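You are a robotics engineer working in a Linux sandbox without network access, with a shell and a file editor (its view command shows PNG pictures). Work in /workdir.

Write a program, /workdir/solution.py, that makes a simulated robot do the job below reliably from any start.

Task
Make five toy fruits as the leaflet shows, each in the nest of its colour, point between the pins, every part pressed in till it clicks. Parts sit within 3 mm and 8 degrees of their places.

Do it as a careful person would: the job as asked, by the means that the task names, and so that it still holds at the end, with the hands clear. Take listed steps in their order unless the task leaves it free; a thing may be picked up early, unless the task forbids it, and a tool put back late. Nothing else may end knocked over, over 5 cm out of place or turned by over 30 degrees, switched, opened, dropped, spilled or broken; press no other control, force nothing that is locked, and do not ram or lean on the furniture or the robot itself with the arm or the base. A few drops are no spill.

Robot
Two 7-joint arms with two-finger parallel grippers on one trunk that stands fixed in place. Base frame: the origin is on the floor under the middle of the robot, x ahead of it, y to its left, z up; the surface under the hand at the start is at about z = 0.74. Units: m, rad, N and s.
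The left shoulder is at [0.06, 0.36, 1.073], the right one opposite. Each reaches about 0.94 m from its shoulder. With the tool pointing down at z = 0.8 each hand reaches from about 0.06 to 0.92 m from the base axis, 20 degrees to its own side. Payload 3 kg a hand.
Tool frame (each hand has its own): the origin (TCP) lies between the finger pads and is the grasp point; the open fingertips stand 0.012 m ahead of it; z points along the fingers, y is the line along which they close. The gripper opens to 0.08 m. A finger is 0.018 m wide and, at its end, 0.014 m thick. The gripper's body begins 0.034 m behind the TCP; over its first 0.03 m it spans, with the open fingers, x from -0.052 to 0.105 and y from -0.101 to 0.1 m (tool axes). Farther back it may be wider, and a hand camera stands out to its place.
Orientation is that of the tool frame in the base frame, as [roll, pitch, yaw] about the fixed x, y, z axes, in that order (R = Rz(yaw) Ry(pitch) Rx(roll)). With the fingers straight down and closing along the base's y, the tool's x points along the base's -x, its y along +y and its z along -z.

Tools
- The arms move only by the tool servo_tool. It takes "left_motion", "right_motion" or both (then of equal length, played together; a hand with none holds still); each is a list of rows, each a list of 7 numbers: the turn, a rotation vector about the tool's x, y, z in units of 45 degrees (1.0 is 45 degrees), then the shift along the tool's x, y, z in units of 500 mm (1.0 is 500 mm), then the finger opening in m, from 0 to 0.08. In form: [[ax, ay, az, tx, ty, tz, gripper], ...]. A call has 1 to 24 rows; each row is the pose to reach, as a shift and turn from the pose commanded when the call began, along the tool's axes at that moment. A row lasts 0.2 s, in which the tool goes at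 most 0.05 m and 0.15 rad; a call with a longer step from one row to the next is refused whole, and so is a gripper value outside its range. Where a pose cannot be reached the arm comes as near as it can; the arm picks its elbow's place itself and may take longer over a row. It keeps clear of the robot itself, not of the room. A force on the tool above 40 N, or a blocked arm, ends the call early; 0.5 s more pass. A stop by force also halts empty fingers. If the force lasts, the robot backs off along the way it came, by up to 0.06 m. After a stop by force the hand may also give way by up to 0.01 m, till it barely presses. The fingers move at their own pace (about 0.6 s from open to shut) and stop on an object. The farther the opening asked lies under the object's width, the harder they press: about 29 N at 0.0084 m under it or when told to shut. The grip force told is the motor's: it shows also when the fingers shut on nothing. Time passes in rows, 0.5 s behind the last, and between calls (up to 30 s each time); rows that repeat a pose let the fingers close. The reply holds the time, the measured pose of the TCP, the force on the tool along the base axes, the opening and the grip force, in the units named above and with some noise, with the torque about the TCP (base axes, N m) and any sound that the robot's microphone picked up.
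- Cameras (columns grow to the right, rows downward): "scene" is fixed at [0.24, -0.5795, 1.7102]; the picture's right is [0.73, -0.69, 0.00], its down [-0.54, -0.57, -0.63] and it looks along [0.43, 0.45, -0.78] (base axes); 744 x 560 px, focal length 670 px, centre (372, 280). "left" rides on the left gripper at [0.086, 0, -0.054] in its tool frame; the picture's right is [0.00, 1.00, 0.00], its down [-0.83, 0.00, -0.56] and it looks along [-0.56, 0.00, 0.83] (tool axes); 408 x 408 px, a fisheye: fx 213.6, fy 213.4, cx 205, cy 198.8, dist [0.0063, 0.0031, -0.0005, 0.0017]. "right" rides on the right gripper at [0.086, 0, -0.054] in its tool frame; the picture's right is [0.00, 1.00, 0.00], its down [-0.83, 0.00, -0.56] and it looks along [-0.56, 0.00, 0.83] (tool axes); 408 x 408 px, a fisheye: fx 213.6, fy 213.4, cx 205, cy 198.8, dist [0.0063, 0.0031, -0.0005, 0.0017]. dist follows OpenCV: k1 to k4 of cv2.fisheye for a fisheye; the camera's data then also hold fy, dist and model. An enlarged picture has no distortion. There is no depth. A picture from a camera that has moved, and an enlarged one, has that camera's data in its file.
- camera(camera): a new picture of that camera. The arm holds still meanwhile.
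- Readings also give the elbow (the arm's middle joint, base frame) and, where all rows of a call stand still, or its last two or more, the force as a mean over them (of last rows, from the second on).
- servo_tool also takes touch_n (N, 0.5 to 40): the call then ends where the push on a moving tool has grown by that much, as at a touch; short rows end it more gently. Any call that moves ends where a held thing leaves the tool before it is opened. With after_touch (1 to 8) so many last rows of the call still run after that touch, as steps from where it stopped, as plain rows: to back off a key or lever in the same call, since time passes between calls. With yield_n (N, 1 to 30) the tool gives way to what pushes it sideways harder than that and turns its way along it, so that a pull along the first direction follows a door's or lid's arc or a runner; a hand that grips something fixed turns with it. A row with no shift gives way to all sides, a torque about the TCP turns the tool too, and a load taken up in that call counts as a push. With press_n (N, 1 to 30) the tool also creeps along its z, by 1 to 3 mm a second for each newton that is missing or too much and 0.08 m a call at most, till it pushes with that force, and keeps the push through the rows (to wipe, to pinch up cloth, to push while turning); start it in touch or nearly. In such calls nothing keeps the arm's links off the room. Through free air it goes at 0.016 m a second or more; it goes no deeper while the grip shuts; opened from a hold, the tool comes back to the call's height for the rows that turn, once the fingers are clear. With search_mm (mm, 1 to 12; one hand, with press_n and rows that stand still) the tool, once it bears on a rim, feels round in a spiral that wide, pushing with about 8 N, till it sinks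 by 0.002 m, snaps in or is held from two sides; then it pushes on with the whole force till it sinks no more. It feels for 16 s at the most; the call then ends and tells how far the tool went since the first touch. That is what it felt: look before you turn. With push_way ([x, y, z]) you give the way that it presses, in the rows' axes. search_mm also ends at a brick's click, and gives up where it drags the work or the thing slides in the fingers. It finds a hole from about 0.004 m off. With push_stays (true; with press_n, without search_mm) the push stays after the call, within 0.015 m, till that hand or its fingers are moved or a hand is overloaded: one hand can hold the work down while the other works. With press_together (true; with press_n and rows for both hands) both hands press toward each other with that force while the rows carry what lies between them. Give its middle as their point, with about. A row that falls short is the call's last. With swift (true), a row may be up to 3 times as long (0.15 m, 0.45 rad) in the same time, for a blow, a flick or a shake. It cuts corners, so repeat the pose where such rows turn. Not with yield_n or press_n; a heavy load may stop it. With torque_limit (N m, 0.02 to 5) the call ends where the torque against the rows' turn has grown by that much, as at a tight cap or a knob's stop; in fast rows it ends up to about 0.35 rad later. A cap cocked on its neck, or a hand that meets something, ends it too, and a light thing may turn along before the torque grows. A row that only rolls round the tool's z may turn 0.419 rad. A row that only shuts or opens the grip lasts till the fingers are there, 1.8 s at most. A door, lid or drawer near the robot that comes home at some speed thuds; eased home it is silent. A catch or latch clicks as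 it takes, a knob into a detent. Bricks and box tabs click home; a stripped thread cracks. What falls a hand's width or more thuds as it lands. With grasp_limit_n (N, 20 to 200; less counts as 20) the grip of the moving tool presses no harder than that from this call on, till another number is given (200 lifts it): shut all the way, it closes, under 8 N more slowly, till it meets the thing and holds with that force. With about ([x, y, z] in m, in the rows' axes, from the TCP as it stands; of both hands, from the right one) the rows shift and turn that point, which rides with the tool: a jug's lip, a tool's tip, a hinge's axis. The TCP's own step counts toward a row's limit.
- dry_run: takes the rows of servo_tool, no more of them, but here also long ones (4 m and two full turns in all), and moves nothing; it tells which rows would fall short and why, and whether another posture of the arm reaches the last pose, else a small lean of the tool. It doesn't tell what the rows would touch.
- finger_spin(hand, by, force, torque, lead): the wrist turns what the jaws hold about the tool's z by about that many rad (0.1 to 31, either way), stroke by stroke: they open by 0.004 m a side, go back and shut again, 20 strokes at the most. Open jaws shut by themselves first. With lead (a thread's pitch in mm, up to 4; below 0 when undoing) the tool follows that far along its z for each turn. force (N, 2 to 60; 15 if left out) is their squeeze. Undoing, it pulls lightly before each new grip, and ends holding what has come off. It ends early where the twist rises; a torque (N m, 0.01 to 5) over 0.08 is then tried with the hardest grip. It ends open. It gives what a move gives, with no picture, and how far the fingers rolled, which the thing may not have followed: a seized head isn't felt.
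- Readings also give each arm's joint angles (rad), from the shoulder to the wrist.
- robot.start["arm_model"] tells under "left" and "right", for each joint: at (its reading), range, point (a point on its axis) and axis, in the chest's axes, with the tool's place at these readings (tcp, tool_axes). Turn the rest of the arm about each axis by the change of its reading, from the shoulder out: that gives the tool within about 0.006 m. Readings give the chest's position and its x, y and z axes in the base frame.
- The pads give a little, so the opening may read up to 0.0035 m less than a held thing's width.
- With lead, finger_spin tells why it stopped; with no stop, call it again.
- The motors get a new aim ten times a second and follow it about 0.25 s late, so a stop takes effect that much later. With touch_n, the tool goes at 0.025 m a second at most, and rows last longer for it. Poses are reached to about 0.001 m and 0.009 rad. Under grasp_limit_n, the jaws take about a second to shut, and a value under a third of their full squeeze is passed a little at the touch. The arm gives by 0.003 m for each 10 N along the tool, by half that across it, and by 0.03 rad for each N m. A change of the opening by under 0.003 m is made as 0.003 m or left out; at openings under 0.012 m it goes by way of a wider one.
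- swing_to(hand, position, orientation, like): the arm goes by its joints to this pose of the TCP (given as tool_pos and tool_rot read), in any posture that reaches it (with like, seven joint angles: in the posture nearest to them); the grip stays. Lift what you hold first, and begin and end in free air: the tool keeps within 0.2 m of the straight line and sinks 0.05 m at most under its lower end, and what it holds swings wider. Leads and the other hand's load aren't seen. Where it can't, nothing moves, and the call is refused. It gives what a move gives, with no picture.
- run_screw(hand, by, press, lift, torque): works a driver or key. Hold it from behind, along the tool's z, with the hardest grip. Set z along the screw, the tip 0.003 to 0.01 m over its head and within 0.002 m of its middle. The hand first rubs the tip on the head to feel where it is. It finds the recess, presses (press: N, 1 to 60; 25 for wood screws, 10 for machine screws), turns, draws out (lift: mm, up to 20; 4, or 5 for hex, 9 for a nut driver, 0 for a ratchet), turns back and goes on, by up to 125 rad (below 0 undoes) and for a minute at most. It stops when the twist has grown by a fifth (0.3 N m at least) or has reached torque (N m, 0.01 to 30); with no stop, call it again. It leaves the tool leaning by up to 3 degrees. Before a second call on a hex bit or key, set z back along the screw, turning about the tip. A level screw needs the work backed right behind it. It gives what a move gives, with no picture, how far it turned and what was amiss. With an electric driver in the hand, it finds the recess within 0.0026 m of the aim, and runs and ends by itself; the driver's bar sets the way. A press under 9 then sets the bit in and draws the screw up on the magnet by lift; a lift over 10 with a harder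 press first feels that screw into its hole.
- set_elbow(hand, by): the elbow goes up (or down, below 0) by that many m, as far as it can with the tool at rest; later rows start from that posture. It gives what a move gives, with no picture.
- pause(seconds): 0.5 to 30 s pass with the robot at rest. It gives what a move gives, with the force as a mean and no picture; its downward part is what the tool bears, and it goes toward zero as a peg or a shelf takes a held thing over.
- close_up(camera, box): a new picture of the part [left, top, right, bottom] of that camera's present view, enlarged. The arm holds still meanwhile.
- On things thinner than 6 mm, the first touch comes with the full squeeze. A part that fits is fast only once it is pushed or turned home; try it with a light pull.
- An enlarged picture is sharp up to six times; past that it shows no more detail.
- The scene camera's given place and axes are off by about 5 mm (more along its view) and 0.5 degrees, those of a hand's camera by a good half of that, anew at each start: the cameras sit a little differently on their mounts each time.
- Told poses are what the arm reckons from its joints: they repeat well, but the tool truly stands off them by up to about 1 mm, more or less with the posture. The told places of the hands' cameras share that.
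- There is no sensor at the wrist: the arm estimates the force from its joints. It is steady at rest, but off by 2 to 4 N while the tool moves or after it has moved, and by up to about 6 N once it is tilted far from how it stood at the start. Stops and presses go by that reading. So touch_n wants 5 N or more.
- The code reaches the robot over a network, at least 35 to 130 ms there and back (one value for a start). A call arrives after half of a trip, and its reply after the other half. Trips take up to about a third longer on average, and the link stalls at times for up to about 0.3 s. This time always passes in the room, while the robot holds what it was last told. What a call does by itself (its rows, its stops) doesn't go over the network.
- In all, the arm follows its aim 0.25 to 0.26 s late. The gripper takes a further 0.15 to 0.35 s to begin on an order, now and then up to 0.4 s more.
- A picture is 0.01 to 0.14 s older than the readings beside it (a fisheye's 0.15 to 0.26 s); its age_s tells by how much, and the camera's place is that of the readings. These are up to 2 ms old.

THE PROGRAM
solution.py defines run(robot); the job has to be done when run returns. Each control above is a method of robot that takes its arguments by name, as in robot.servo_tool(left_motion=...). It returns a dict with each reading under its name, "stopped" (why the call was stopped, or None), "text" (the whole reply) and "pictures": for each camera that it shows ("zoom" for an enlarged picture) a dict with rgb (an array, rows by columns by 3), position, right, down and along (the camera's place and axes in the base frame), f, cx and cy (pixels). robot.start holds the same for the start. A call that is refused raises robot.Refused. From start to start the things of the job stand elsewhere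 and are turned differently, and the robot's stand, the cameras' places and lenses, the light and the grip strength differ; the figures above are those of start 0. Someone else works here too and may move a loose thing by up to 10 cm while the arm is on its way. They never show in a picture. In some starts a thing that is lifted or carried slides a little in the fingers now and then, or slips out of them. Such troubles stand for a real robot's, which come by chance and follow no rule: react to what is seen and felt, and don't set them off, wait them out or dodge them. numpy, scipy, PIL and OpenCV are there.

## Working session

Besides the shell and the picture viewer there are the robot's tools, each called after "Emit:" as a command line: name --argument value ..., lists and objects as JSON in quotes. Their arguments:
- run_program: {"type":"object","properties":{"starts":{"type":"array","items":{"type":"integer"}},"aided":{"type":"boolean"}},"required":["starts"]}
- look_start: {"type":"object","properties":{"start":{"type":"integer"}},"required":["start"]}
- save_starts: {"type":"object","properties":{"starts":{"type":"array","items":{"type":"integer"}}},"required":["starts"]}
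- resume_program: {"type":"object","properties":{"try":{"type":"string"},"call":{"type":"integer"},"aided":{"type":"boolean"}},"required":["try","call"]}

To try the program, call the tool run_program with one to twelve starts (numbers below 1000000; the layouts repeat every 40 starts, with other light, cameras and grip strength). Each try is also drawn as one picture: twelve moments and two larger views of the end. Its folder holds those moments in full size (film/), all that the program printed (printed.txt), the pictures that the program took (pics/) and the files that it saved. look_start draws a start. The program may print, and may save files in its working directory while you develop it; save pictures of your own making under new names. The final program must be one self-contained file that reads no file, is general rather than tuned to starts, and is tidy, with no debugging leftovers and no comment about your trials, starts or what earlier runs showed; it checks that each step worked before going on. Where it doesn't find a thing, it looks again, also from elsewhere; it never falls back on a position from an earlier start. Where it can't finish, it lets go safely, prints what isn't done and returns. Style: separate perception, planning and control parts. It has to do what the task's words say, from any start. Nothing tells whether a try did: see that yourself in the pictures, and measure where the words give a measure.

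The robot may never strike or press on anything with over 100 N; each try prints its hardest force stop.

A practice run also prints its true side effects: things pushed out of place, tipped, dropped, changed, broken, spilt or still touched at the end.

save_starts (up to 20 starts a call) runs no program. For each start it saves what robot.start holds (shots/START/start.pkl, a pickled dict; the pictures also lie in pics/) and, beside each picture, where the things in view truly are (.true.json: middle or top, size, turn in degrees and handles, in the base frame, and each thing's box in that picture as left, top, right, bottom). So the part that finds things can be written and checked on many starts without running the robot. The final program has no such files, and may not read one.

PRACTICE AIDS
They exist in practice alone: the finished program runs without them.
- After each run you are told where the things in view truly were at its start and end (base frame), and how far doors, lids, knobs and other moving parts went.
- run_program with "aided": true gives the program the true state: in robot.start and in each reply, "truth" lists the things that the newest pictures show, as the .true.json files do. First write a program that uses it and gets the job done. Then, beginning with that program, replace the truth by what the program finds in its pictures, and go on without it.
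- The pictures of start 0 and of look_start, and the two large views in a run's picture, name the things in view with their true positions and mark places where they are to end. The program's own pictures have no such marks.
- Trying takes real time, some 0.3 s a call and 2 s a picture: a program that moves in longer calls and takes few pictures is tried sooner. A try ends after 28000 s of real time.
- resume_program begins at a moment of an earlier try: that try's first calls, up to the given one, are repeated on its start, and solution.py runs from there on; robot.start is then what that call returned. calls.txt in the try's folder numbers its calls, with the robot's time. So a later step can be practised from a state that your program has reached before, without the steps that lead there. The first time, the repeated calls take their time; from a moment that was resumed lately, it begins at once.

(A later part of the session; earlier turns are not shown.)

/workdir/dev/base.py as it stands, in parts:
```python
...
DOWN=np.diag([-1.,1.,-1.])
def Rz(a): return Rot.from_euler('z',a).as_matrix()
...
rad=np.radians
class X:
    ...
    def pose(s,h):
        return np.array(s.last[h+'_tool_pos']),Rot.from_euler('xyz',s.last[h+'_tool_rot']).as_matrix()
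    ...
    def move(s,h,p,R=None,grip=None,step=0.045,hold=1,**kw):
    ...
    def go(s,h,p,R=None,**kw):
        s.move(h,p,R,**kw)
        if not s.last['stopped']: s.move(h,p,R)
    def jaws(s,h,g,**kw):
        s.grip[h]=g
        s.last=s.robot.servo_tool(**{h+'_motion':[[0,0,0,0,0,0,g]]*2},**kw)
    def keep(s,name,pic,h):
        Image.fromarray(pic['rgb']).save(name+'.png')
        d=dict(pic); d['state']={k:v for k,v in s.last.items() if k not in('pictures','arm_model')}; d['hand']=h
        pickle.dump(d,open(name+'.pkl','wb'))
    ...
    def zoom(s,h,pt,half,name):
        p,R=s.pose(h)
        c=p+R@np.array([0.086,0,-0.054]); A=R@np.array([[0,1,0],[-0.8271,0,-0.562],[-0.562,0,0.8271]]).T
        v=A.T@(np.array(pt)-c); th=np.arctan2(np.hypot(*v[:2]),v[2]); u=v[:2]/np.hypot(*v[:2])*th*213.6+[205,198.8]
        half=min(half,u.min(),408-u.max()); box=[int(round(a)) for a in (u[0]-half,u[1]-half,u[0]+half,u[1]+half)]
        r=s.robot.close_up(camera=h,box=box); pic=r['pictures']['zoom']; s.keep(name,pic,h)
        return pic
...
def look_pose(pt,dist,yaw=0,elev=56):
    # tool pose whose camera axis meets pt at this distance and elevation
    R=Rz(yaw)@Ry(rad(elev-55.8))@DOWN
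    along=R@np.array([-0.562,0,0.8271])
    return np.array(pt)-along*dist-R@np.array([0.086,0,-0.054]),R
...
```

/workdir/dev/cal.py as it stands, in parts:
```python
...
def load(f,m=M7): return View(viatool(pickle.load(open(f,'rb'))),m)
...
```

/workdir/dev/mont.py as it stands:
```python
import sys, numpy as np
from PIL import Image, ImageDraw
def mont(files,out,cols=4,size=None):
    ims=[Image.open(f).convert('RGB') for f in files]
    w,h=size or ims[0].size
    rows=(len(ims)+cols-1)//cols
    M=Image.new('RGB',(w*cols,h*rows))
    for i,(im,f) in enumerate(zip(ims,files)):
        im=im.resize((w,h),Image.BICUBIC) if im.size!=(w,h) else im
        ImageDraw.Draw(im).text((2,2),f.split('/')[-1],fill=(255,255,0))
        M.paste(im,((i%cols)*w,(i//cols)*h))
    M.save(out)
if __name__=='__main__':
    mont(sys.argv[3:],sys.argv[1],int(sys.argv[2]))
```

View /tmp/m.png

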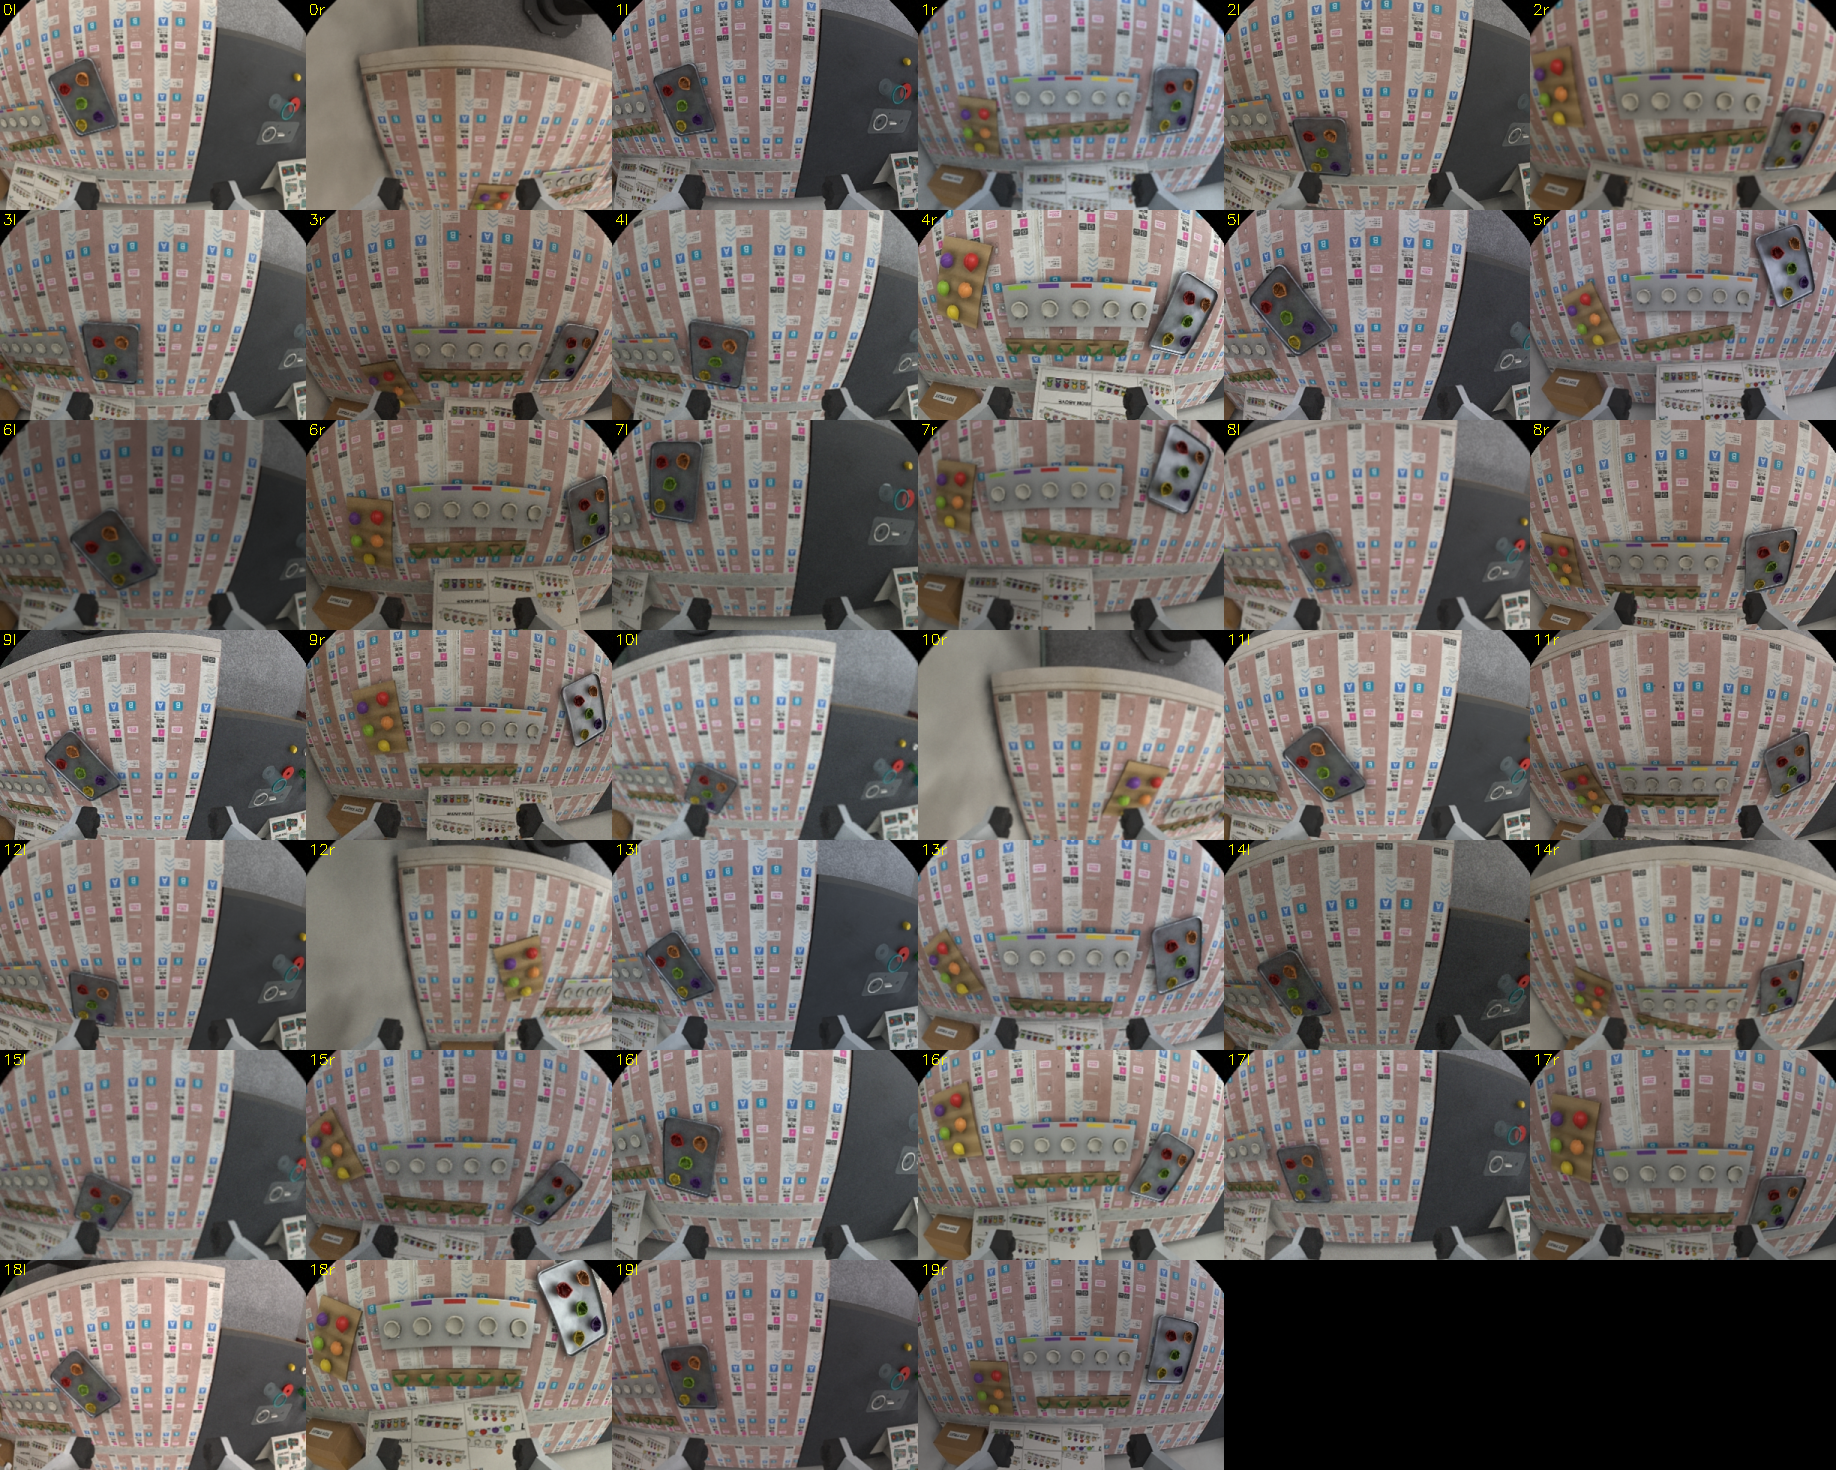

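```bash
cd /workdir; cat > dev/col.py <<'E'
import cv2,numpy as np,pickle,json
import matplotlib; matplotlib.use('Agg'); import matplotlib.pyplot as plt
def white(rgb):
    f=cv2.GaussianBlur(rgb.astype(np.float32),(0,0),1)[40:240,70:340].reshape(-1,3)
    m=f.min(1); return f[(m>np.percentile(m,88))&(m<=np.percentile(m,98))].mean(0)
fig,ax=plt.subplots(1,2,figsize=(18,9))
C=dict(orange='orange',yellow='gold',red='red',purple='purple',green='lime',dark='darkgreen')
for s in range(20):
    d=pickle.load(open(f'shots/{s}/start.pkl','rb'))
    for h in('left','right'):
        rgb=d['pictures'][h]['rgb']; w=white(rgb); print(s,h,w.round(), np.percentile(rgb[245:262,100:120].reshape(-1,3),20,axis=0),rgb[:8,:8].mean((0,1)).round())
        f=cv2.GaussianBlur(rgb.astype(np.float32),(0,0),0.8)/w
        hsv=cv2.cvtColor(f.astype(np.float32),cv2.COLOR_RGB2HSV)
        bg=hsv[30:240:5,60:350:5].reshape(-1,3); bg=bg[bg[:,1]>0.25]
        ax[0].plot((bg[:,0]+60)%360-60,bg[:,1],'.',c='grey',ms=1); ax[1].plot((bg[:,0]+60)%360-60,bg[:,2],'.',c='grey',ms=1)
        for t in json.load(open(f'shots/{s}/pics/000_{h}.true.json'))['things']:
            c=t['name'].split()[0]
            if c not in C or not ('shell' in t['name'] or 'sprig' in t['name']): continue
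            l,tp,r,b=t['box']
            if b>240 or r-l<14 or l<20 or r>390: continue
            q=hsv[tp:b,l:r].reshape(-1,3)
            if c=='dark': q=q[np.argsort(-(f[tp:b,l:r,1]/f[tp:b,l:r,0]).ravel())[:len(q)//6]]
            else: q=hsv[(3*tp+b)//4:(tp+3*b)//4,(3*l+r)//4:(l+3*r)//4].reshape(-1,3)
            q[:,0]=(q[:,0]+60)%360-60; q=np.median(q,0); mk='o' if 'face' in t['name'] else 'x'
            ax[0].plot(q[0],q[1],mk,c=C[c],zorder=5); ax[1].plot(q[0],q[2],mk,c=C[c],zorder=5)
for a in ax: a.grid(); a.set_xticks(range(-60,301,20))
plt.tight_layout(); plt.savefig('/tmp/m.png',dpi=90)
E
python3 dev/col.py
```

```text
Traceback (most recent call last):
  File "/workdir/dev/col.py", line 2, in <module>
    import matplotlib; matplotlib.use('Agg'); import matplotlib.pyplot as plt
    ^^^^^^^^^^^^^^^^^
ModuleNotFoundError: No module named 'matplotlib'
```

View /tmp/m.png

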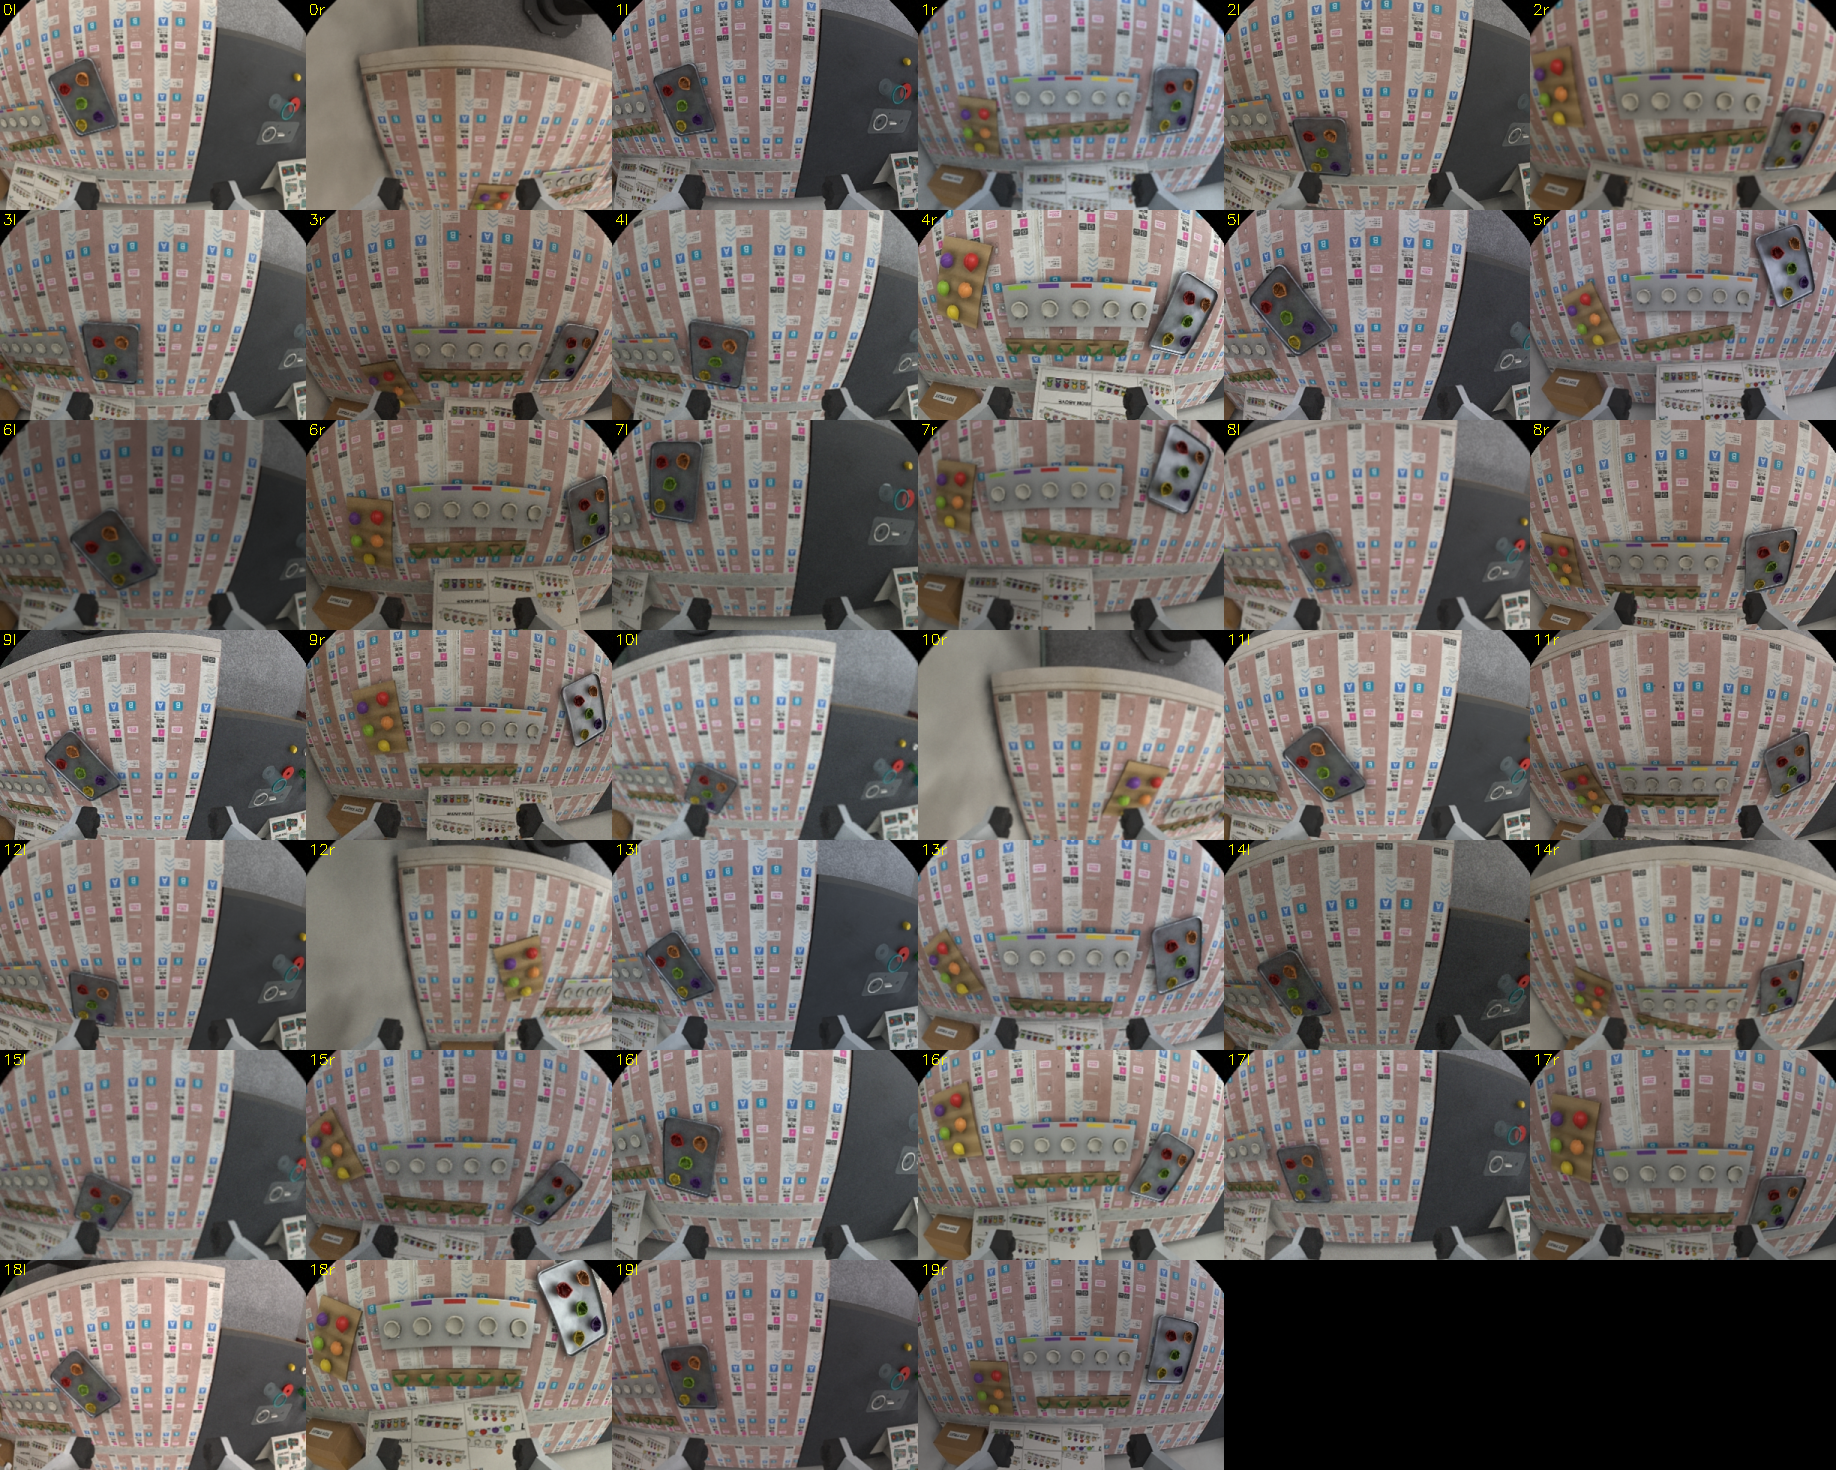

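```bash
cd /workdir; python3 - <<'E'
import json,collections,glob
c=collections.Counter()
for s in range(20):
    T={}
    for f in glob.glob(f'shots/{s}/pics/*.true.json'):
        j=json.load(open(f))
        for t in j['things']: T[t['name']+str(t['centre'])]=t
    for t in T.values(): c[t['name']]+=1
    if s==7:
        print(j.keys())
        for t in T.values():
            if 'shell' not in t['name'] and 'sprig' not in t['name']: print(t)
print(c)
E
tail -30 runs/011_start7/calls.txt
```

```text
dict_keys(['time_s', 'things'])
Counter({'dark leaf sprig': 100, 'orange back shell': 20, 'orange face shell': 20, 'yellow back shell': 20, 'yellow face shell': 20, 'red back shell': 20, 'red face shell': 20, 'purple back shell': 20, 'purple face shell': 20, 'green back shell': 20, 'green face shell': 20, 'sprig rest': 12, 'small steel tray': 6, 'peg board': 2})
201 267.1 s servo_tool
202 267.2 s camera
203 269.9 s servo_tool
204 270.9 s servo_tool
205 272.1 s servo_tool
206 273.1 s servo_tool
207 274.2 s servo_tool
208 275.4 s servo_tool
209 277.9 s servo_tool
210 278.0 s close_up
211 279.1 s servo_tool
212 280.0 s servo_tool
213 282.2 s servo_tool
214 284.2 s servo_tool
215 285.4 s servo_tool
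216 285.4 s camera
217 287.6 s servo_tool
218 288.5 s servo_tool
219 289.7 s servo_tool
220 290.7 s servo_tool
221 292.6 s servo_tool
222 293.7 s servo_tool
223 295.6 s servo_tool
224 295.7 s close_up
225 296.9 s servo_tool
226 297.9 s servo_tool
227 300.1 s servo_tool
228 301.8 s servo_tool
229 303.0 s servo_tool
230 303.1 s camera
```

```bash
cd /workdir; cat > dev/e8.py <<'E'
def fish(pic,P):
    v=(P-pic['position'])@np.array([pic['right'],pic['down'],pic['along']]).T
    r=np.hypot(v[...,0],v[...,1]); th=np.arctan2(r,v[...,2]); k=pic['dist']
    td=th*(1+k[0]*th**2+k[1]*th**4+k[2]*th**6+k[3]*th**8)
    return (v[...,:2]/r[...,None]*td[...,None]*[pic['f'],pic['fy']]+[pic['cx'],pic['cy']]-0.5).astype(np.float32)
def findjig(pic):
    X,Y=np.meshgrid(np.arange(0.45,0.8,0.002),np.arange(-0.5,0.25,0.002),indexing='ij')
    u=fish(pic,np.stack([X,Y,X*0+0.752],-1)); im=cv2.remap(pic['rgb'],u[...,0],u[...,1],cv2.INTER_LINEAR).astype(np.float32)+5
    im/=im.mean((0,1))**0.5
    S=1-im.min(-1)/im.max(-1)
    K=np.zeros((41,161),np.float32); K[24:36,:]=-1; K[18:23,:]=-1
    for i in range(5): K[18:23,80+(i-2)*31-9:80+(i-2)*31+10]=1
    K[K>0]/=K[K>0].sum(); K[K<0]/=-K[K<0].sum()
    r=cv2.filter2D(S,-1,K); i=np.unravel_index(r.argmax(),r.shape)
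    return np.array([X[i],Y[i],0.752])
def box(x,h,b,name):
    r=x.robot.close_up(camera=h,box=b); x.keep(name,r['pictures']['zoom'],h)
def run(robot):
    x=X(robot); T={}
    def note(r):
        for t in r.get('truth') or []: T[t['name']+str(t['centre'])]=t
    note(robot.start)
    home={'left':[0.52,0.25,1.0],'right':[0.52,-0.25,1.0]}
    for h in home:
        x.go(h,home[h],DOWN,grip=0.08,hold=2)
        r=robot.camera(camera=h); note(r); x.keep('over_'+h,r['pictures'][h],h); pic=r['pictures'][h]
    lab=findjig(pic); print('label',lab)
    pickle.dump(list(T.values()),open('truth.pk','wb'))
    parts=[t for t in T.values() if 'shell' in t['name'] or 'leaf sprig' in t['name']]
    for k,t in enumerate(parts):
        h='left' if 'back' in t['name'] else 'right'
        x.zoom(h,t['centre'],34,'far_%d'%k)
    pickle.dump(parts,open('parts.pk','wb'))
    x.zoom('right',lab,105,'farjig')
    for h in home:
        p,R=x.pose(h)
        x.zoom(h,p+R@[0,0.045,0.003],36,'pad_%s_80a'%h); x.zoom(h,p+R@[0,-0.045,0.003],36,'pad_%s_80b'%h)
        x.jaws(h,0.044); x.jaws(h,0.044); x.zoom(h,p+R@[0,0,0.003],85,'pad_%s_44'%h)
        x.jaws(h,0.0); x.jaws(h,0.0); x.zoom(h,p+R@[0,0,0.003],36,'pad_%s_0'%h)
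        x.jaws(h,0.044)
    for h,sg in (('left',1),('right',-1)):
        o='right' if h=='left' else 'left'
        x.move(o,[0.42,-sg*0.5,1.02],DOWN)
        c=lab+[0,0.093 if h=='left' else -0.031,0]
        for k,(yaw,elev,dist) in enumerate([(0,56,0.15),(-50,56,0.15),(50,56,0.15),(0,85,0.15),(0,40,0.19)]):
            p,R=look_pose(c,dist,rad(yaw),elev); x.go(h,p,R,hold=2); x.zoom(h,c,95,'lab_%s_%d'%(h,k))
        mine=[(k,t) for k,t in enumerate(parts) if ('back' in t['name'])==(h=='left')]
        sh=np.array([0.06,sg*0.36]); mine.sort(key=lambda e:np.linalg.norm(e[1]['centre'][:2]-sh))
        sel=mine[:3] if h=='left' else [e for e in mine if 'face' in e[1]['name']][:3]+[e for e in mine if 'sprig' in e[1]['name']][:2]
        for k,t in sel:
            c=np.array(t['centre']); a=(t['yaw']+90+90)%180-90; R=Rz(rad(a))@DOWN
            x.go(h,np.r_[c[:2],0.82],R,hold=2); x.zoom(h,c,50,'hover_%d'%k)
            x.go(h,np.r_[c[:2],0.88]+[0.04,0,0],DOWN,hold=2); x.zoom(h,c,40,'top_%d'%k)
        x.move(h,[0.42,sg*0.5,1.02],DOWN)
E
cat dev/base.py dev/e8.py > solution.py
```

```text
(no output)
```

Emit:
run_program --starts '[1,2,6,14,15,18]' --aided true

```text
start 1: the program ran to its end; ended at 121 s after 122 calls; force stops 0; side effects: none; picture: runs/012_start1/film.png
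truly, at the start (base frame, m): orange back shell middle [0.621, 0.127, 0.752], turned -55.0 degrees; dark leaf sprig middle [0.763, -0.05, 0.758], turned -80.0 degrees; orange face shell middle [0.778, -0.445, 0.768], turned -122.0 degrees; yellow back shell middle [0.751, 0.082, 0.752], turned -95.0 degrees; dark leaf sprig middle [0.769, -0.111, 0.758], turned -91.0 degrees; yellow face shell middle [0.834, -0.484, 0.768], turned -67.0 degrees; red back shell middle [0.636, 0.069, 0.752], turned -10.0 degrees; dark leaf sprig middle [0.776, -0.173, 0.758], turned -82.0 degrees; red face shell middle [0.716, -0.428, 0.768], turned -92.0 degrees; purple back shell middle [0.728, 0.143, 0.752], turned 80.0 degrees; dark leaf sprig middle [0.782, -0.236, 0.758], turned -76.0 degrees; purple face shell middle [0.713, -0.496, 0.768], turned -152.0 degrees; green back shell middle [0.685, 0.102, 0.752], turned -140.0 degrees; dark leaf sprig middle [0.788, -0.296, 0.758], turned -87.0 degrees; green face shell middle [0.777, -0.508, 0.768], turned -87.0 degrees; sprig rest middle [0.776, -0.173, 0.748], turned -84.0 degrees
truly, at the end (base frame, m): orange back shell middle [0.621, 0.127, 0.752], turned -55.0 degrees; dark leaf sprig middle [0.763, -0.05, 0.758], turned -80.0 degrees; orange face shell middle [0.778, -0.445, 0.768], turned -122.0 degrees; yellow back shell middle [0.751, 0.082, 0.752], turned -95.0 degrees; dark leaf sprig middle [0.769, -0.111, 0.758], turned -91.0 degrees; yellow face shell middle [0.834, -0.484, 0.768], turned -67.0 degrees; red back shell middle [0.636, 0.069, 0.752], turned -10.0 degrees; dark leaf sprig middle [0.776, -0.173, 0.758], turned -82.0 degrees; red face shell middle [0.716, -0.428, 0.768], turned -92.0 degrees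; purple back shell middle [0.728, 0.143, 0.752], turned 80.0 degrees; dark leaf sprig middle [0.782, -0.236, 0.758], turned -76.0 degrees; purple face shell middle [0.713, -0.496, 0.768], turned -152.0 degrees; green back shell middle [0.685, 0.102, 0.752], turned -140.0 degrees; dark leaf sprig middle [0.788, -0.296, 0.758], turned -87.0 degrees; green face shell middle [0.777, -0.508, 0.768], turned -87.0 degrees; blender jug middle [0.615, 0.7, 0.776], turned -90.0 degrees
label [ 0.626 -0.182  0.752]

start 2: the program ran to its end; ended at 124 s after 122 calls; force stops 0; side effects: none; picture: runs/012_start2/film.png
truly, at the start (base frame, m): orange back shell middle [0.733, 0.192, 0.752], turned -66.0 degrees; dark leaf sprig middle [0.766, 0.026, 0.758], turned -80.0 degrees; orange face shell middle [0.644, -0.43, 0.768], turned -115.0 degrees; yellow back shell middle [0.852, 0.123, 0.752], turned -106.0 degrees; dark leaf sprig middle [0.772, -0.034, 0.758], turned -91.0 degrees; yellow face shell middle [0.705, -0.462, 0.768], turned -60.0 degrees; red back shell middle [0.736, 0.132, 0.752], turned -21.0 degrees; dark leaf sprig middle [0.779, -0.097, 0.758], turned -82.0 degrees; red face shell middle [0.58, -0.421, 0.768], turned -85.0 degrees; purple back shell middle [0.841, 0.187, 0.752], turned 69.0 degrees; dark leaf sprig middle [0.786, -0.159, 0.758], turned -76.0 degrees; purple face shell middle [0.586, -0.489, 0.768], turned -145.0 degrees; green back shell middle [0.791, 0.155, 0.752], turned -151.0 degrees; dark leaf sprig middle [0.792, -0.219, 0.758], turned -87.0 degrees; green face shell middle [0.651, -0.493, 0.768], turned -80.0 degrees; sprig rest middle [0.779, -0.097, 0.748], turned -84.0 degrees
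truly, at the end (base frame, m): orange back shell middle [0.733, 0.192, 0.752], turned -66.0 degrees; dark leaf sprig middle [0.766, 0.026, 0.758], turned -80.0 degrees; orange face shell middle [0.644, -0.43, 0.768], turned -115.0 degrees; yellow back shell middle [0.852, 0.123, 0.752], turned -106.0 degrees; dark leaf sprig middle [0.772, -0.034, 0.758], turned -91.0 degrees; yellow face shell middle [0.705, -0.462, 0.768], turned -60.0 degrees; red back shell middle [0.736, 0.132, 0.752], turned -21.0 degrees; dark leaf sprig middle [0.779, -0.097, 0.758], turned -82.0 degrees; red face shell middle [0.58, -0.421, 0.768], turned -85.0 degrees; purple back shell middle [0.841, 0.187, 0.752], turned 69.0 degrees; dark leaf sprig middle [0.786, -0.159, 0.758], turned -76.0 degrees; purple face shell middle [0.586, -0.489, 0.768], turned -145.0 degrees; green back shell middle [0.791, 0.155, 0.752], turned -151.0 degrees; dark leaf sprig middle [0.792, -0.219, 0.758], turned -87.0 degrees; green face shell middle [0.651, -0.493, 0.768], turned -80.0 degrees; peg board middle [0.637, -0.458, 0.756], turned -95.0 degrees
label [ 0.63  -0.134  0.752]

start 6: the program ran to its end; ended at 122 s after 122 calls; force stops 0; side effects: none; picture: runs/012_start6/film.png
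truly, at the start (base frame, m): orange back shell middle [0.555, 0.185, 0.752], turned -36.0 degrees; dark leaf sprig middle [0.729, -0.034, 0.758], turned -84.0 degrees; orange face shell middle [0.698, -0.387, 0.768], turned -123.0 degrees; yellow back shell middle [0.692, 0.186, 0.752], turned -76.0 degrees; dark leaf sprig middle [0.731, -0.094, 0.758], turned -95.0 degrees; yellow face shell middle [0.755, -0.427, 0.768], turned -68.0 degrees; red back shell middle [0.588, 0.134, 0.752], turned 9.0 degrees; dark leaf sprig middle [0.734, -0.158, 0.758], turned -86.0 degrees; red face shell middle [0.637, -0.369, 0.768], turned -93.0 degrees; purple back shell middle [0.65, 0.236, 0.752], turned 99.0 degrees; dark leaf sprig middle [0.736, -0.22, 0.758], turned -80.0 degrees; purple face shell middle [0.633, -0.437, 0.768], turned -153.0 degrees; green back shell middle [0.623, 0.182, 0.752], turned -121.0 degrees; dark leaf sprig middle [0.738, -0.281, 0.758], turned -91.0 degrees; green face shell middle [0.697, -0.45, 0.768], turned -88.0 degrees; sprig rest middle [0.734, -0.157, 0.748], turned -88.0 degrees
truly, at the end (base frame, m): orange back shell middle [0.555, 0.185, 0.752], turned -36.0 degrees; dark leaf sprig middle [0.729, -0.034, 0.758], turned -84.0 degrees; orange face shell middle [0.698, -0.387, 0.768], turned -123.0 degrees; yellow back shell middle [0.692, 0.186, 0.752], turned -76.0 degrees; dark leaf sprig middle [0.731, -0.094, 0.758], turned -95.0 degrees; yellow face shell middle [0.755, -0.427, 0.768], turned -68.0 degrees; red back shell middle [0.588, 0.134, 0.752], turned 9.0 degrees; dark leaf sprig middle [0.734, -0.158, 0.758], turned -86.0 degrees; red face shell middle [0.637, -0.369, 0.768], turned -93.0 degrees; purple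 back shell middle [0.65, 0.236, 0.752], turned 99.0 degrees; dark leaf sprig middle [0.736, -0.22, 0.758], turned -80.0 degrees; purple face shell middle [0.633, -0.437, 0.768], turned -153.0 degrees; green back shell middle [0.623, 0.182, 0.752], turned -121.0 degrees; dark leaf sprig middle [0.738, -0.281, 0.758], turned -91.0 degrees; green face shell middle [0.697, -0.45, 0.768], turned -88.0 degrees; blender jug middle [0.565, 0.75, 0.776], turned -90.0 degrees
label [ 0.584 -0.136  0.752]

start 14: the program ran to its end; ended at 128 s after 122 calls; force stops 0; side effects: none; picture: runs/012_start14/film.png
truly, at the start (base frame, m): orange back shell middle [0.624, 0.119, 0.752], turned -48.0 degrees; dark leaf sprig middle [0.894, -0.107, 0.758], turned -105.0 degrees; orange face shell middle [0.738, -0.489, 0.768], turned -137.0 degrees; yellow back shell middle [0.758, 0.092, 0.752], turned -88.0 degrees; dark leaf sprig middle [0.874, -0.164, 0.758], turned -116.0 degrees; yellow face shell middle [0.782, -0.542, 0.768], turned -82.0 degrees; red back shell middle [0.646, 0.063, 0.752], turned -3.0 degrees; dark leaf sprig middle [0.854, -0.224, 0.758], turned -107.0 degrees; red face shell middle [0.682, -0.457, 0.768], turned -107.0 degrees; purple back shell middle [0.728, 0.149, 0.752], turned 87.0 degrees; dark leaf sprig middle [0.834, -0.284, 0.758], turned -101.0 degrees; purple face shell middle [0.662, -0.521, 0.768], turned -167.0 degrees; green back shell middle [0.69, 0.102, 0.752], turned -133.0 degrees; dark leaf sprig middle [0.815, -0.341, 0.758], turned -112.0 degrees; green face shell middle [0.72, -0.55, 0.768], turned -102.0 degrees; small steel tray middle [0.686, 0.104, 0.747], turned 17.0 degrees
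truly, at the end (base frame, m): orange back shell middle [0.624, 0.119, 0.752], turned -48.0 degrees; dark leaf sprig middle [0.894, -0.107, 0.758], turned -105.0 degrees; orange face shell middle [0.738, -0.489, 0.768], turned -137.0 degrees; yellow back shell middle [0.758, 0.092, 0.752], turned -88.0 degrees; dark leaf sprig middle [0.874, -0.164, 0.758], turned -116.0 degrees; yellow face shell middle [0.782, -0.542, 0.768], turned -82.0 degrees; red back shell middle [0.646, 0.063, 0.752], turned -3.0 degrees; dark leaf sprig middle [0.854, -0.224, 0.758], turned -107.0 degrees; red face shell middle [0.682, -0.457, 0.768], turned -107.0 degrees; purple back shell middle [0.728, 0.149, 0.752], turned 87.0 degrees; dark leaf sprig middle [0.834, -0.284, 0.758], turned -101.0 degrees; purple face shell middle [0.662, -0.521, 0.768], turned -167.0 degrees; green back shell middle [0.69, 0.102, 0.752], turned -133.0 degrees; dark leaf sprig middle [0.815, -0.341, 0.758], turned -112.0 degrees; green face shell middle [0.72, -0.55, 0.768], turned -102.0 degrees; blender jug middle [0.665, 0.7, 0.776], turned -90.0 degrees
label [ 0.68  -0.186  0.752]

start 15: the program ran to its end; ended at 116 s after 122 calls; force stops 0; side effects: none; picture: runs/012_start15/film.png
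truly, at the start (base frame, m): orange back shell middle [0.747, 0.171, 0.752], turned -95.0 degrees; dark leaf sprig middle [0.822, -0.098, 0.758], turned -91.0 degrees; orange face shell middle [0.621, -0.462, 0.768], turned -92.0 degrees; yellow back shell middle [0.817, 0.053, 0.752], turned -135.0 degrees; dark leaf sprig middle [0.816, -0.158, 0.758], turned -102.0 degrees; yellow face shell middle [0.69, -0.468, 0.768], turned -37.0 degrees; red back shell middle [0.72, 0.116, 0.752], turned -50.0 degrees; dark leaf sprig middle [0.811, -0.221, 0.758], turned -93.0 degrees; red face shell middle [0.559, -0.479, 0.768], turned -62.0 degrees; purple back shell middle [0.839, 0.114, 0.752], turned 40.0 degrees; dark leaf sprig middle [0.805, -0.283, 0.758], turned -87.0 degrees; purple face shell middle [0.591, -0.539, 0.768], turned -122.0 degrees; green back shell middle [0.779, 0.11, 0.752], turned 180.0 degrees; dark leaf sprig middle [0.799, -0.344, 0.758], turned -98.0 degrees; green face shell middle [0.652, -0.517, 0.768], turned -57.0 degrees; sprig rest middle [0.811, -0.221, 0.748], turned -95.0 degrees
truly, at the end (base frame, m): orange back shell middle [0.747, 0.171, 0.752], turned -95.0 degrees; dark leaf sprig middle [0.822, -0.098, 0.758], turned -91.0 degrees; orange face shell middle [0.621, -0.462, 0.768], turned -92.0 degrees; yellow back shell middle [0.817, 0.053, 0.752], turned -135.0 degrees; dark leaf sprig middle [0.816, -0.158, 0.758], turned -102.0 degrees; yellow face shell middle [0.69, -0.468, 0.768], turned -37.0 degrees; red back shell middle [0.72, 0.116, 0.752], turned -50.0 degrees; dark leaf sprig middle [0.811, -0.221, 0.758], turned -93.0 degrees; red face shell middle [0.559, -0.479, 0.768], turned -62.0 degrees; purple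 back shell middle [0.839, 0.114, 0.752], turned 40.0 degrees; dark leaf sprig middle [0.805, -0.283, 0.758], turned -87.0 degrees; purple face shell middle [0.591, -0.539, 0.768], turned -122.0 degrees; green back shell middle [0.779, 0.11, 0.752], turned 180.0 degrees; dark leaf sprig middle [0.799, -0.344, 0.758], turned -98.0 degrees; green face shell middle [0.652, -0.517, 0.768], turned -57.0 degrees; peg board middle [0.625, -0.491, 0.756], turned -72.0 degrees
label [ 0.628 -0.188  0.752]

start 18: the program ran to its end; ended at 119 s after 122 calls; force stops 0; side effects: none; picture: runs/012_start18/film.png
truly, at the start (base frame, m): orange back shell middle [0.493, 0.231, 0.752], turned -30.0 degrees; dark leaf sprig middle [0.745, 0.089, 0.758], turned -86.0 degrees; orange face shell middle [0.649, -0.315, 0.768], turned -141.0 degrees; yellow back shell middle [0.629, 0.245, 0.752], turned -70.0 degrees; dark leaf sprig middle [0.745, 0.029, 0.758], turned -97.0 degrees; yellow face shell middle [0.689, -0.371, 0.768], turned -86.0 degrees; red back shell middle [0.531, 0.183, 0.752], turned 15.0 degrees; dark leaf sprig middle [0.745, -0.034, 0.758], turned -88.0 degrees; red face shell middle [0.597, -0.279, 0.768], turned -111.0 degrees; purple back shell middle [0.583, 0.29, 0.752], turned 105.0 degrees; dark leaf sprig middle [0.745, -0.097, 0.758], turned -82.0 degrees; purple face shell middle [0.571, -0.341, 0.768], turned -171.0 degrees; green back shell middle [0.562, 0.235, 0.752], turned -115.0 degrees; dark leaf sprig middle [0.745, -0.158, 0.758], turned -93.0 degrees; green face shell middle [0.627, -0.374, 0.768], turned -106.0 degrees; sprig rest middle [0.745, -0.034, 0.748], turned -90.0 degrees
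truly, at the end (base frame, m): orange back shell middle [0.493, 0.231, 0.752], turned -30.0 degrees; dark leaf sprig middle [0.745, 0.089, 0.758], turned -86.0 degrees; orange face shell middle [0.649, -0.315, 0.768], turned -141.0 degrees; yellow back shell middle [0.629, 0.245, 0.752], turned -70.0 degrees; dark leaf sprig middle [0.745, 0.029, 0.758], turned -97.0 degrees; yellow face shell middle [0.689, -0.371, 0.768], turned -86.0 degrees; red back shell middle [0.531, 0.183, 0.752], turned 15.0 degrees; dark leaf sprig middle [0.745, -0.034, 0.758], turned -88.0 degrees; red face shell middle [0.597, -0.279, 0.768], turned -111.0 degrees; purple back shell middle [0.583, 0.29, 0.752], turned 105.0 degrees; dark leaf sprig middle [0.745, -0.097, 0.758], turned -82.0 degrees; purple face shell middle [0.571, -0.341, 0.768], turned -171.0 degrees; green back shell middle [0.562, 0.235, 0.752], turned -115.0 degrees; dark leaf sprig middle [0.745, -0.158, 0.758], turned -93.0 degrees; green face shell middle [0.627, -0.374, 0.768], turned -106.0 degrees; peg board middle [0.63, -0.337, 0.756], turned -121.0 degrees
label [ 0.582 -0.034  0.752]
```

```bash
cd /workdir; F=""; for s in 1 2 6 14 15 18; do d=runs/012_start$s; F="$F $d/over_right.png $d/farjig.png $d/pad_left_80a.png $d/pad_right_44.png $d/lab_left_1.png $(ls $d/hover_*.png | head -1) $(ls $d/far_*.png | head -2)"; done; python3 dev/mont.py /tmp/m0.png 8 $F; python3 -c "
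import cv2; i=cv2.imread('/tmp/m0.png'); cv2.imwrite('/tmp/m.png',cv2.resize(i,None,fx=0.6,fy=0.6,interpolation=cv2.INTER_AREA))"
```

```text
(no output)
```

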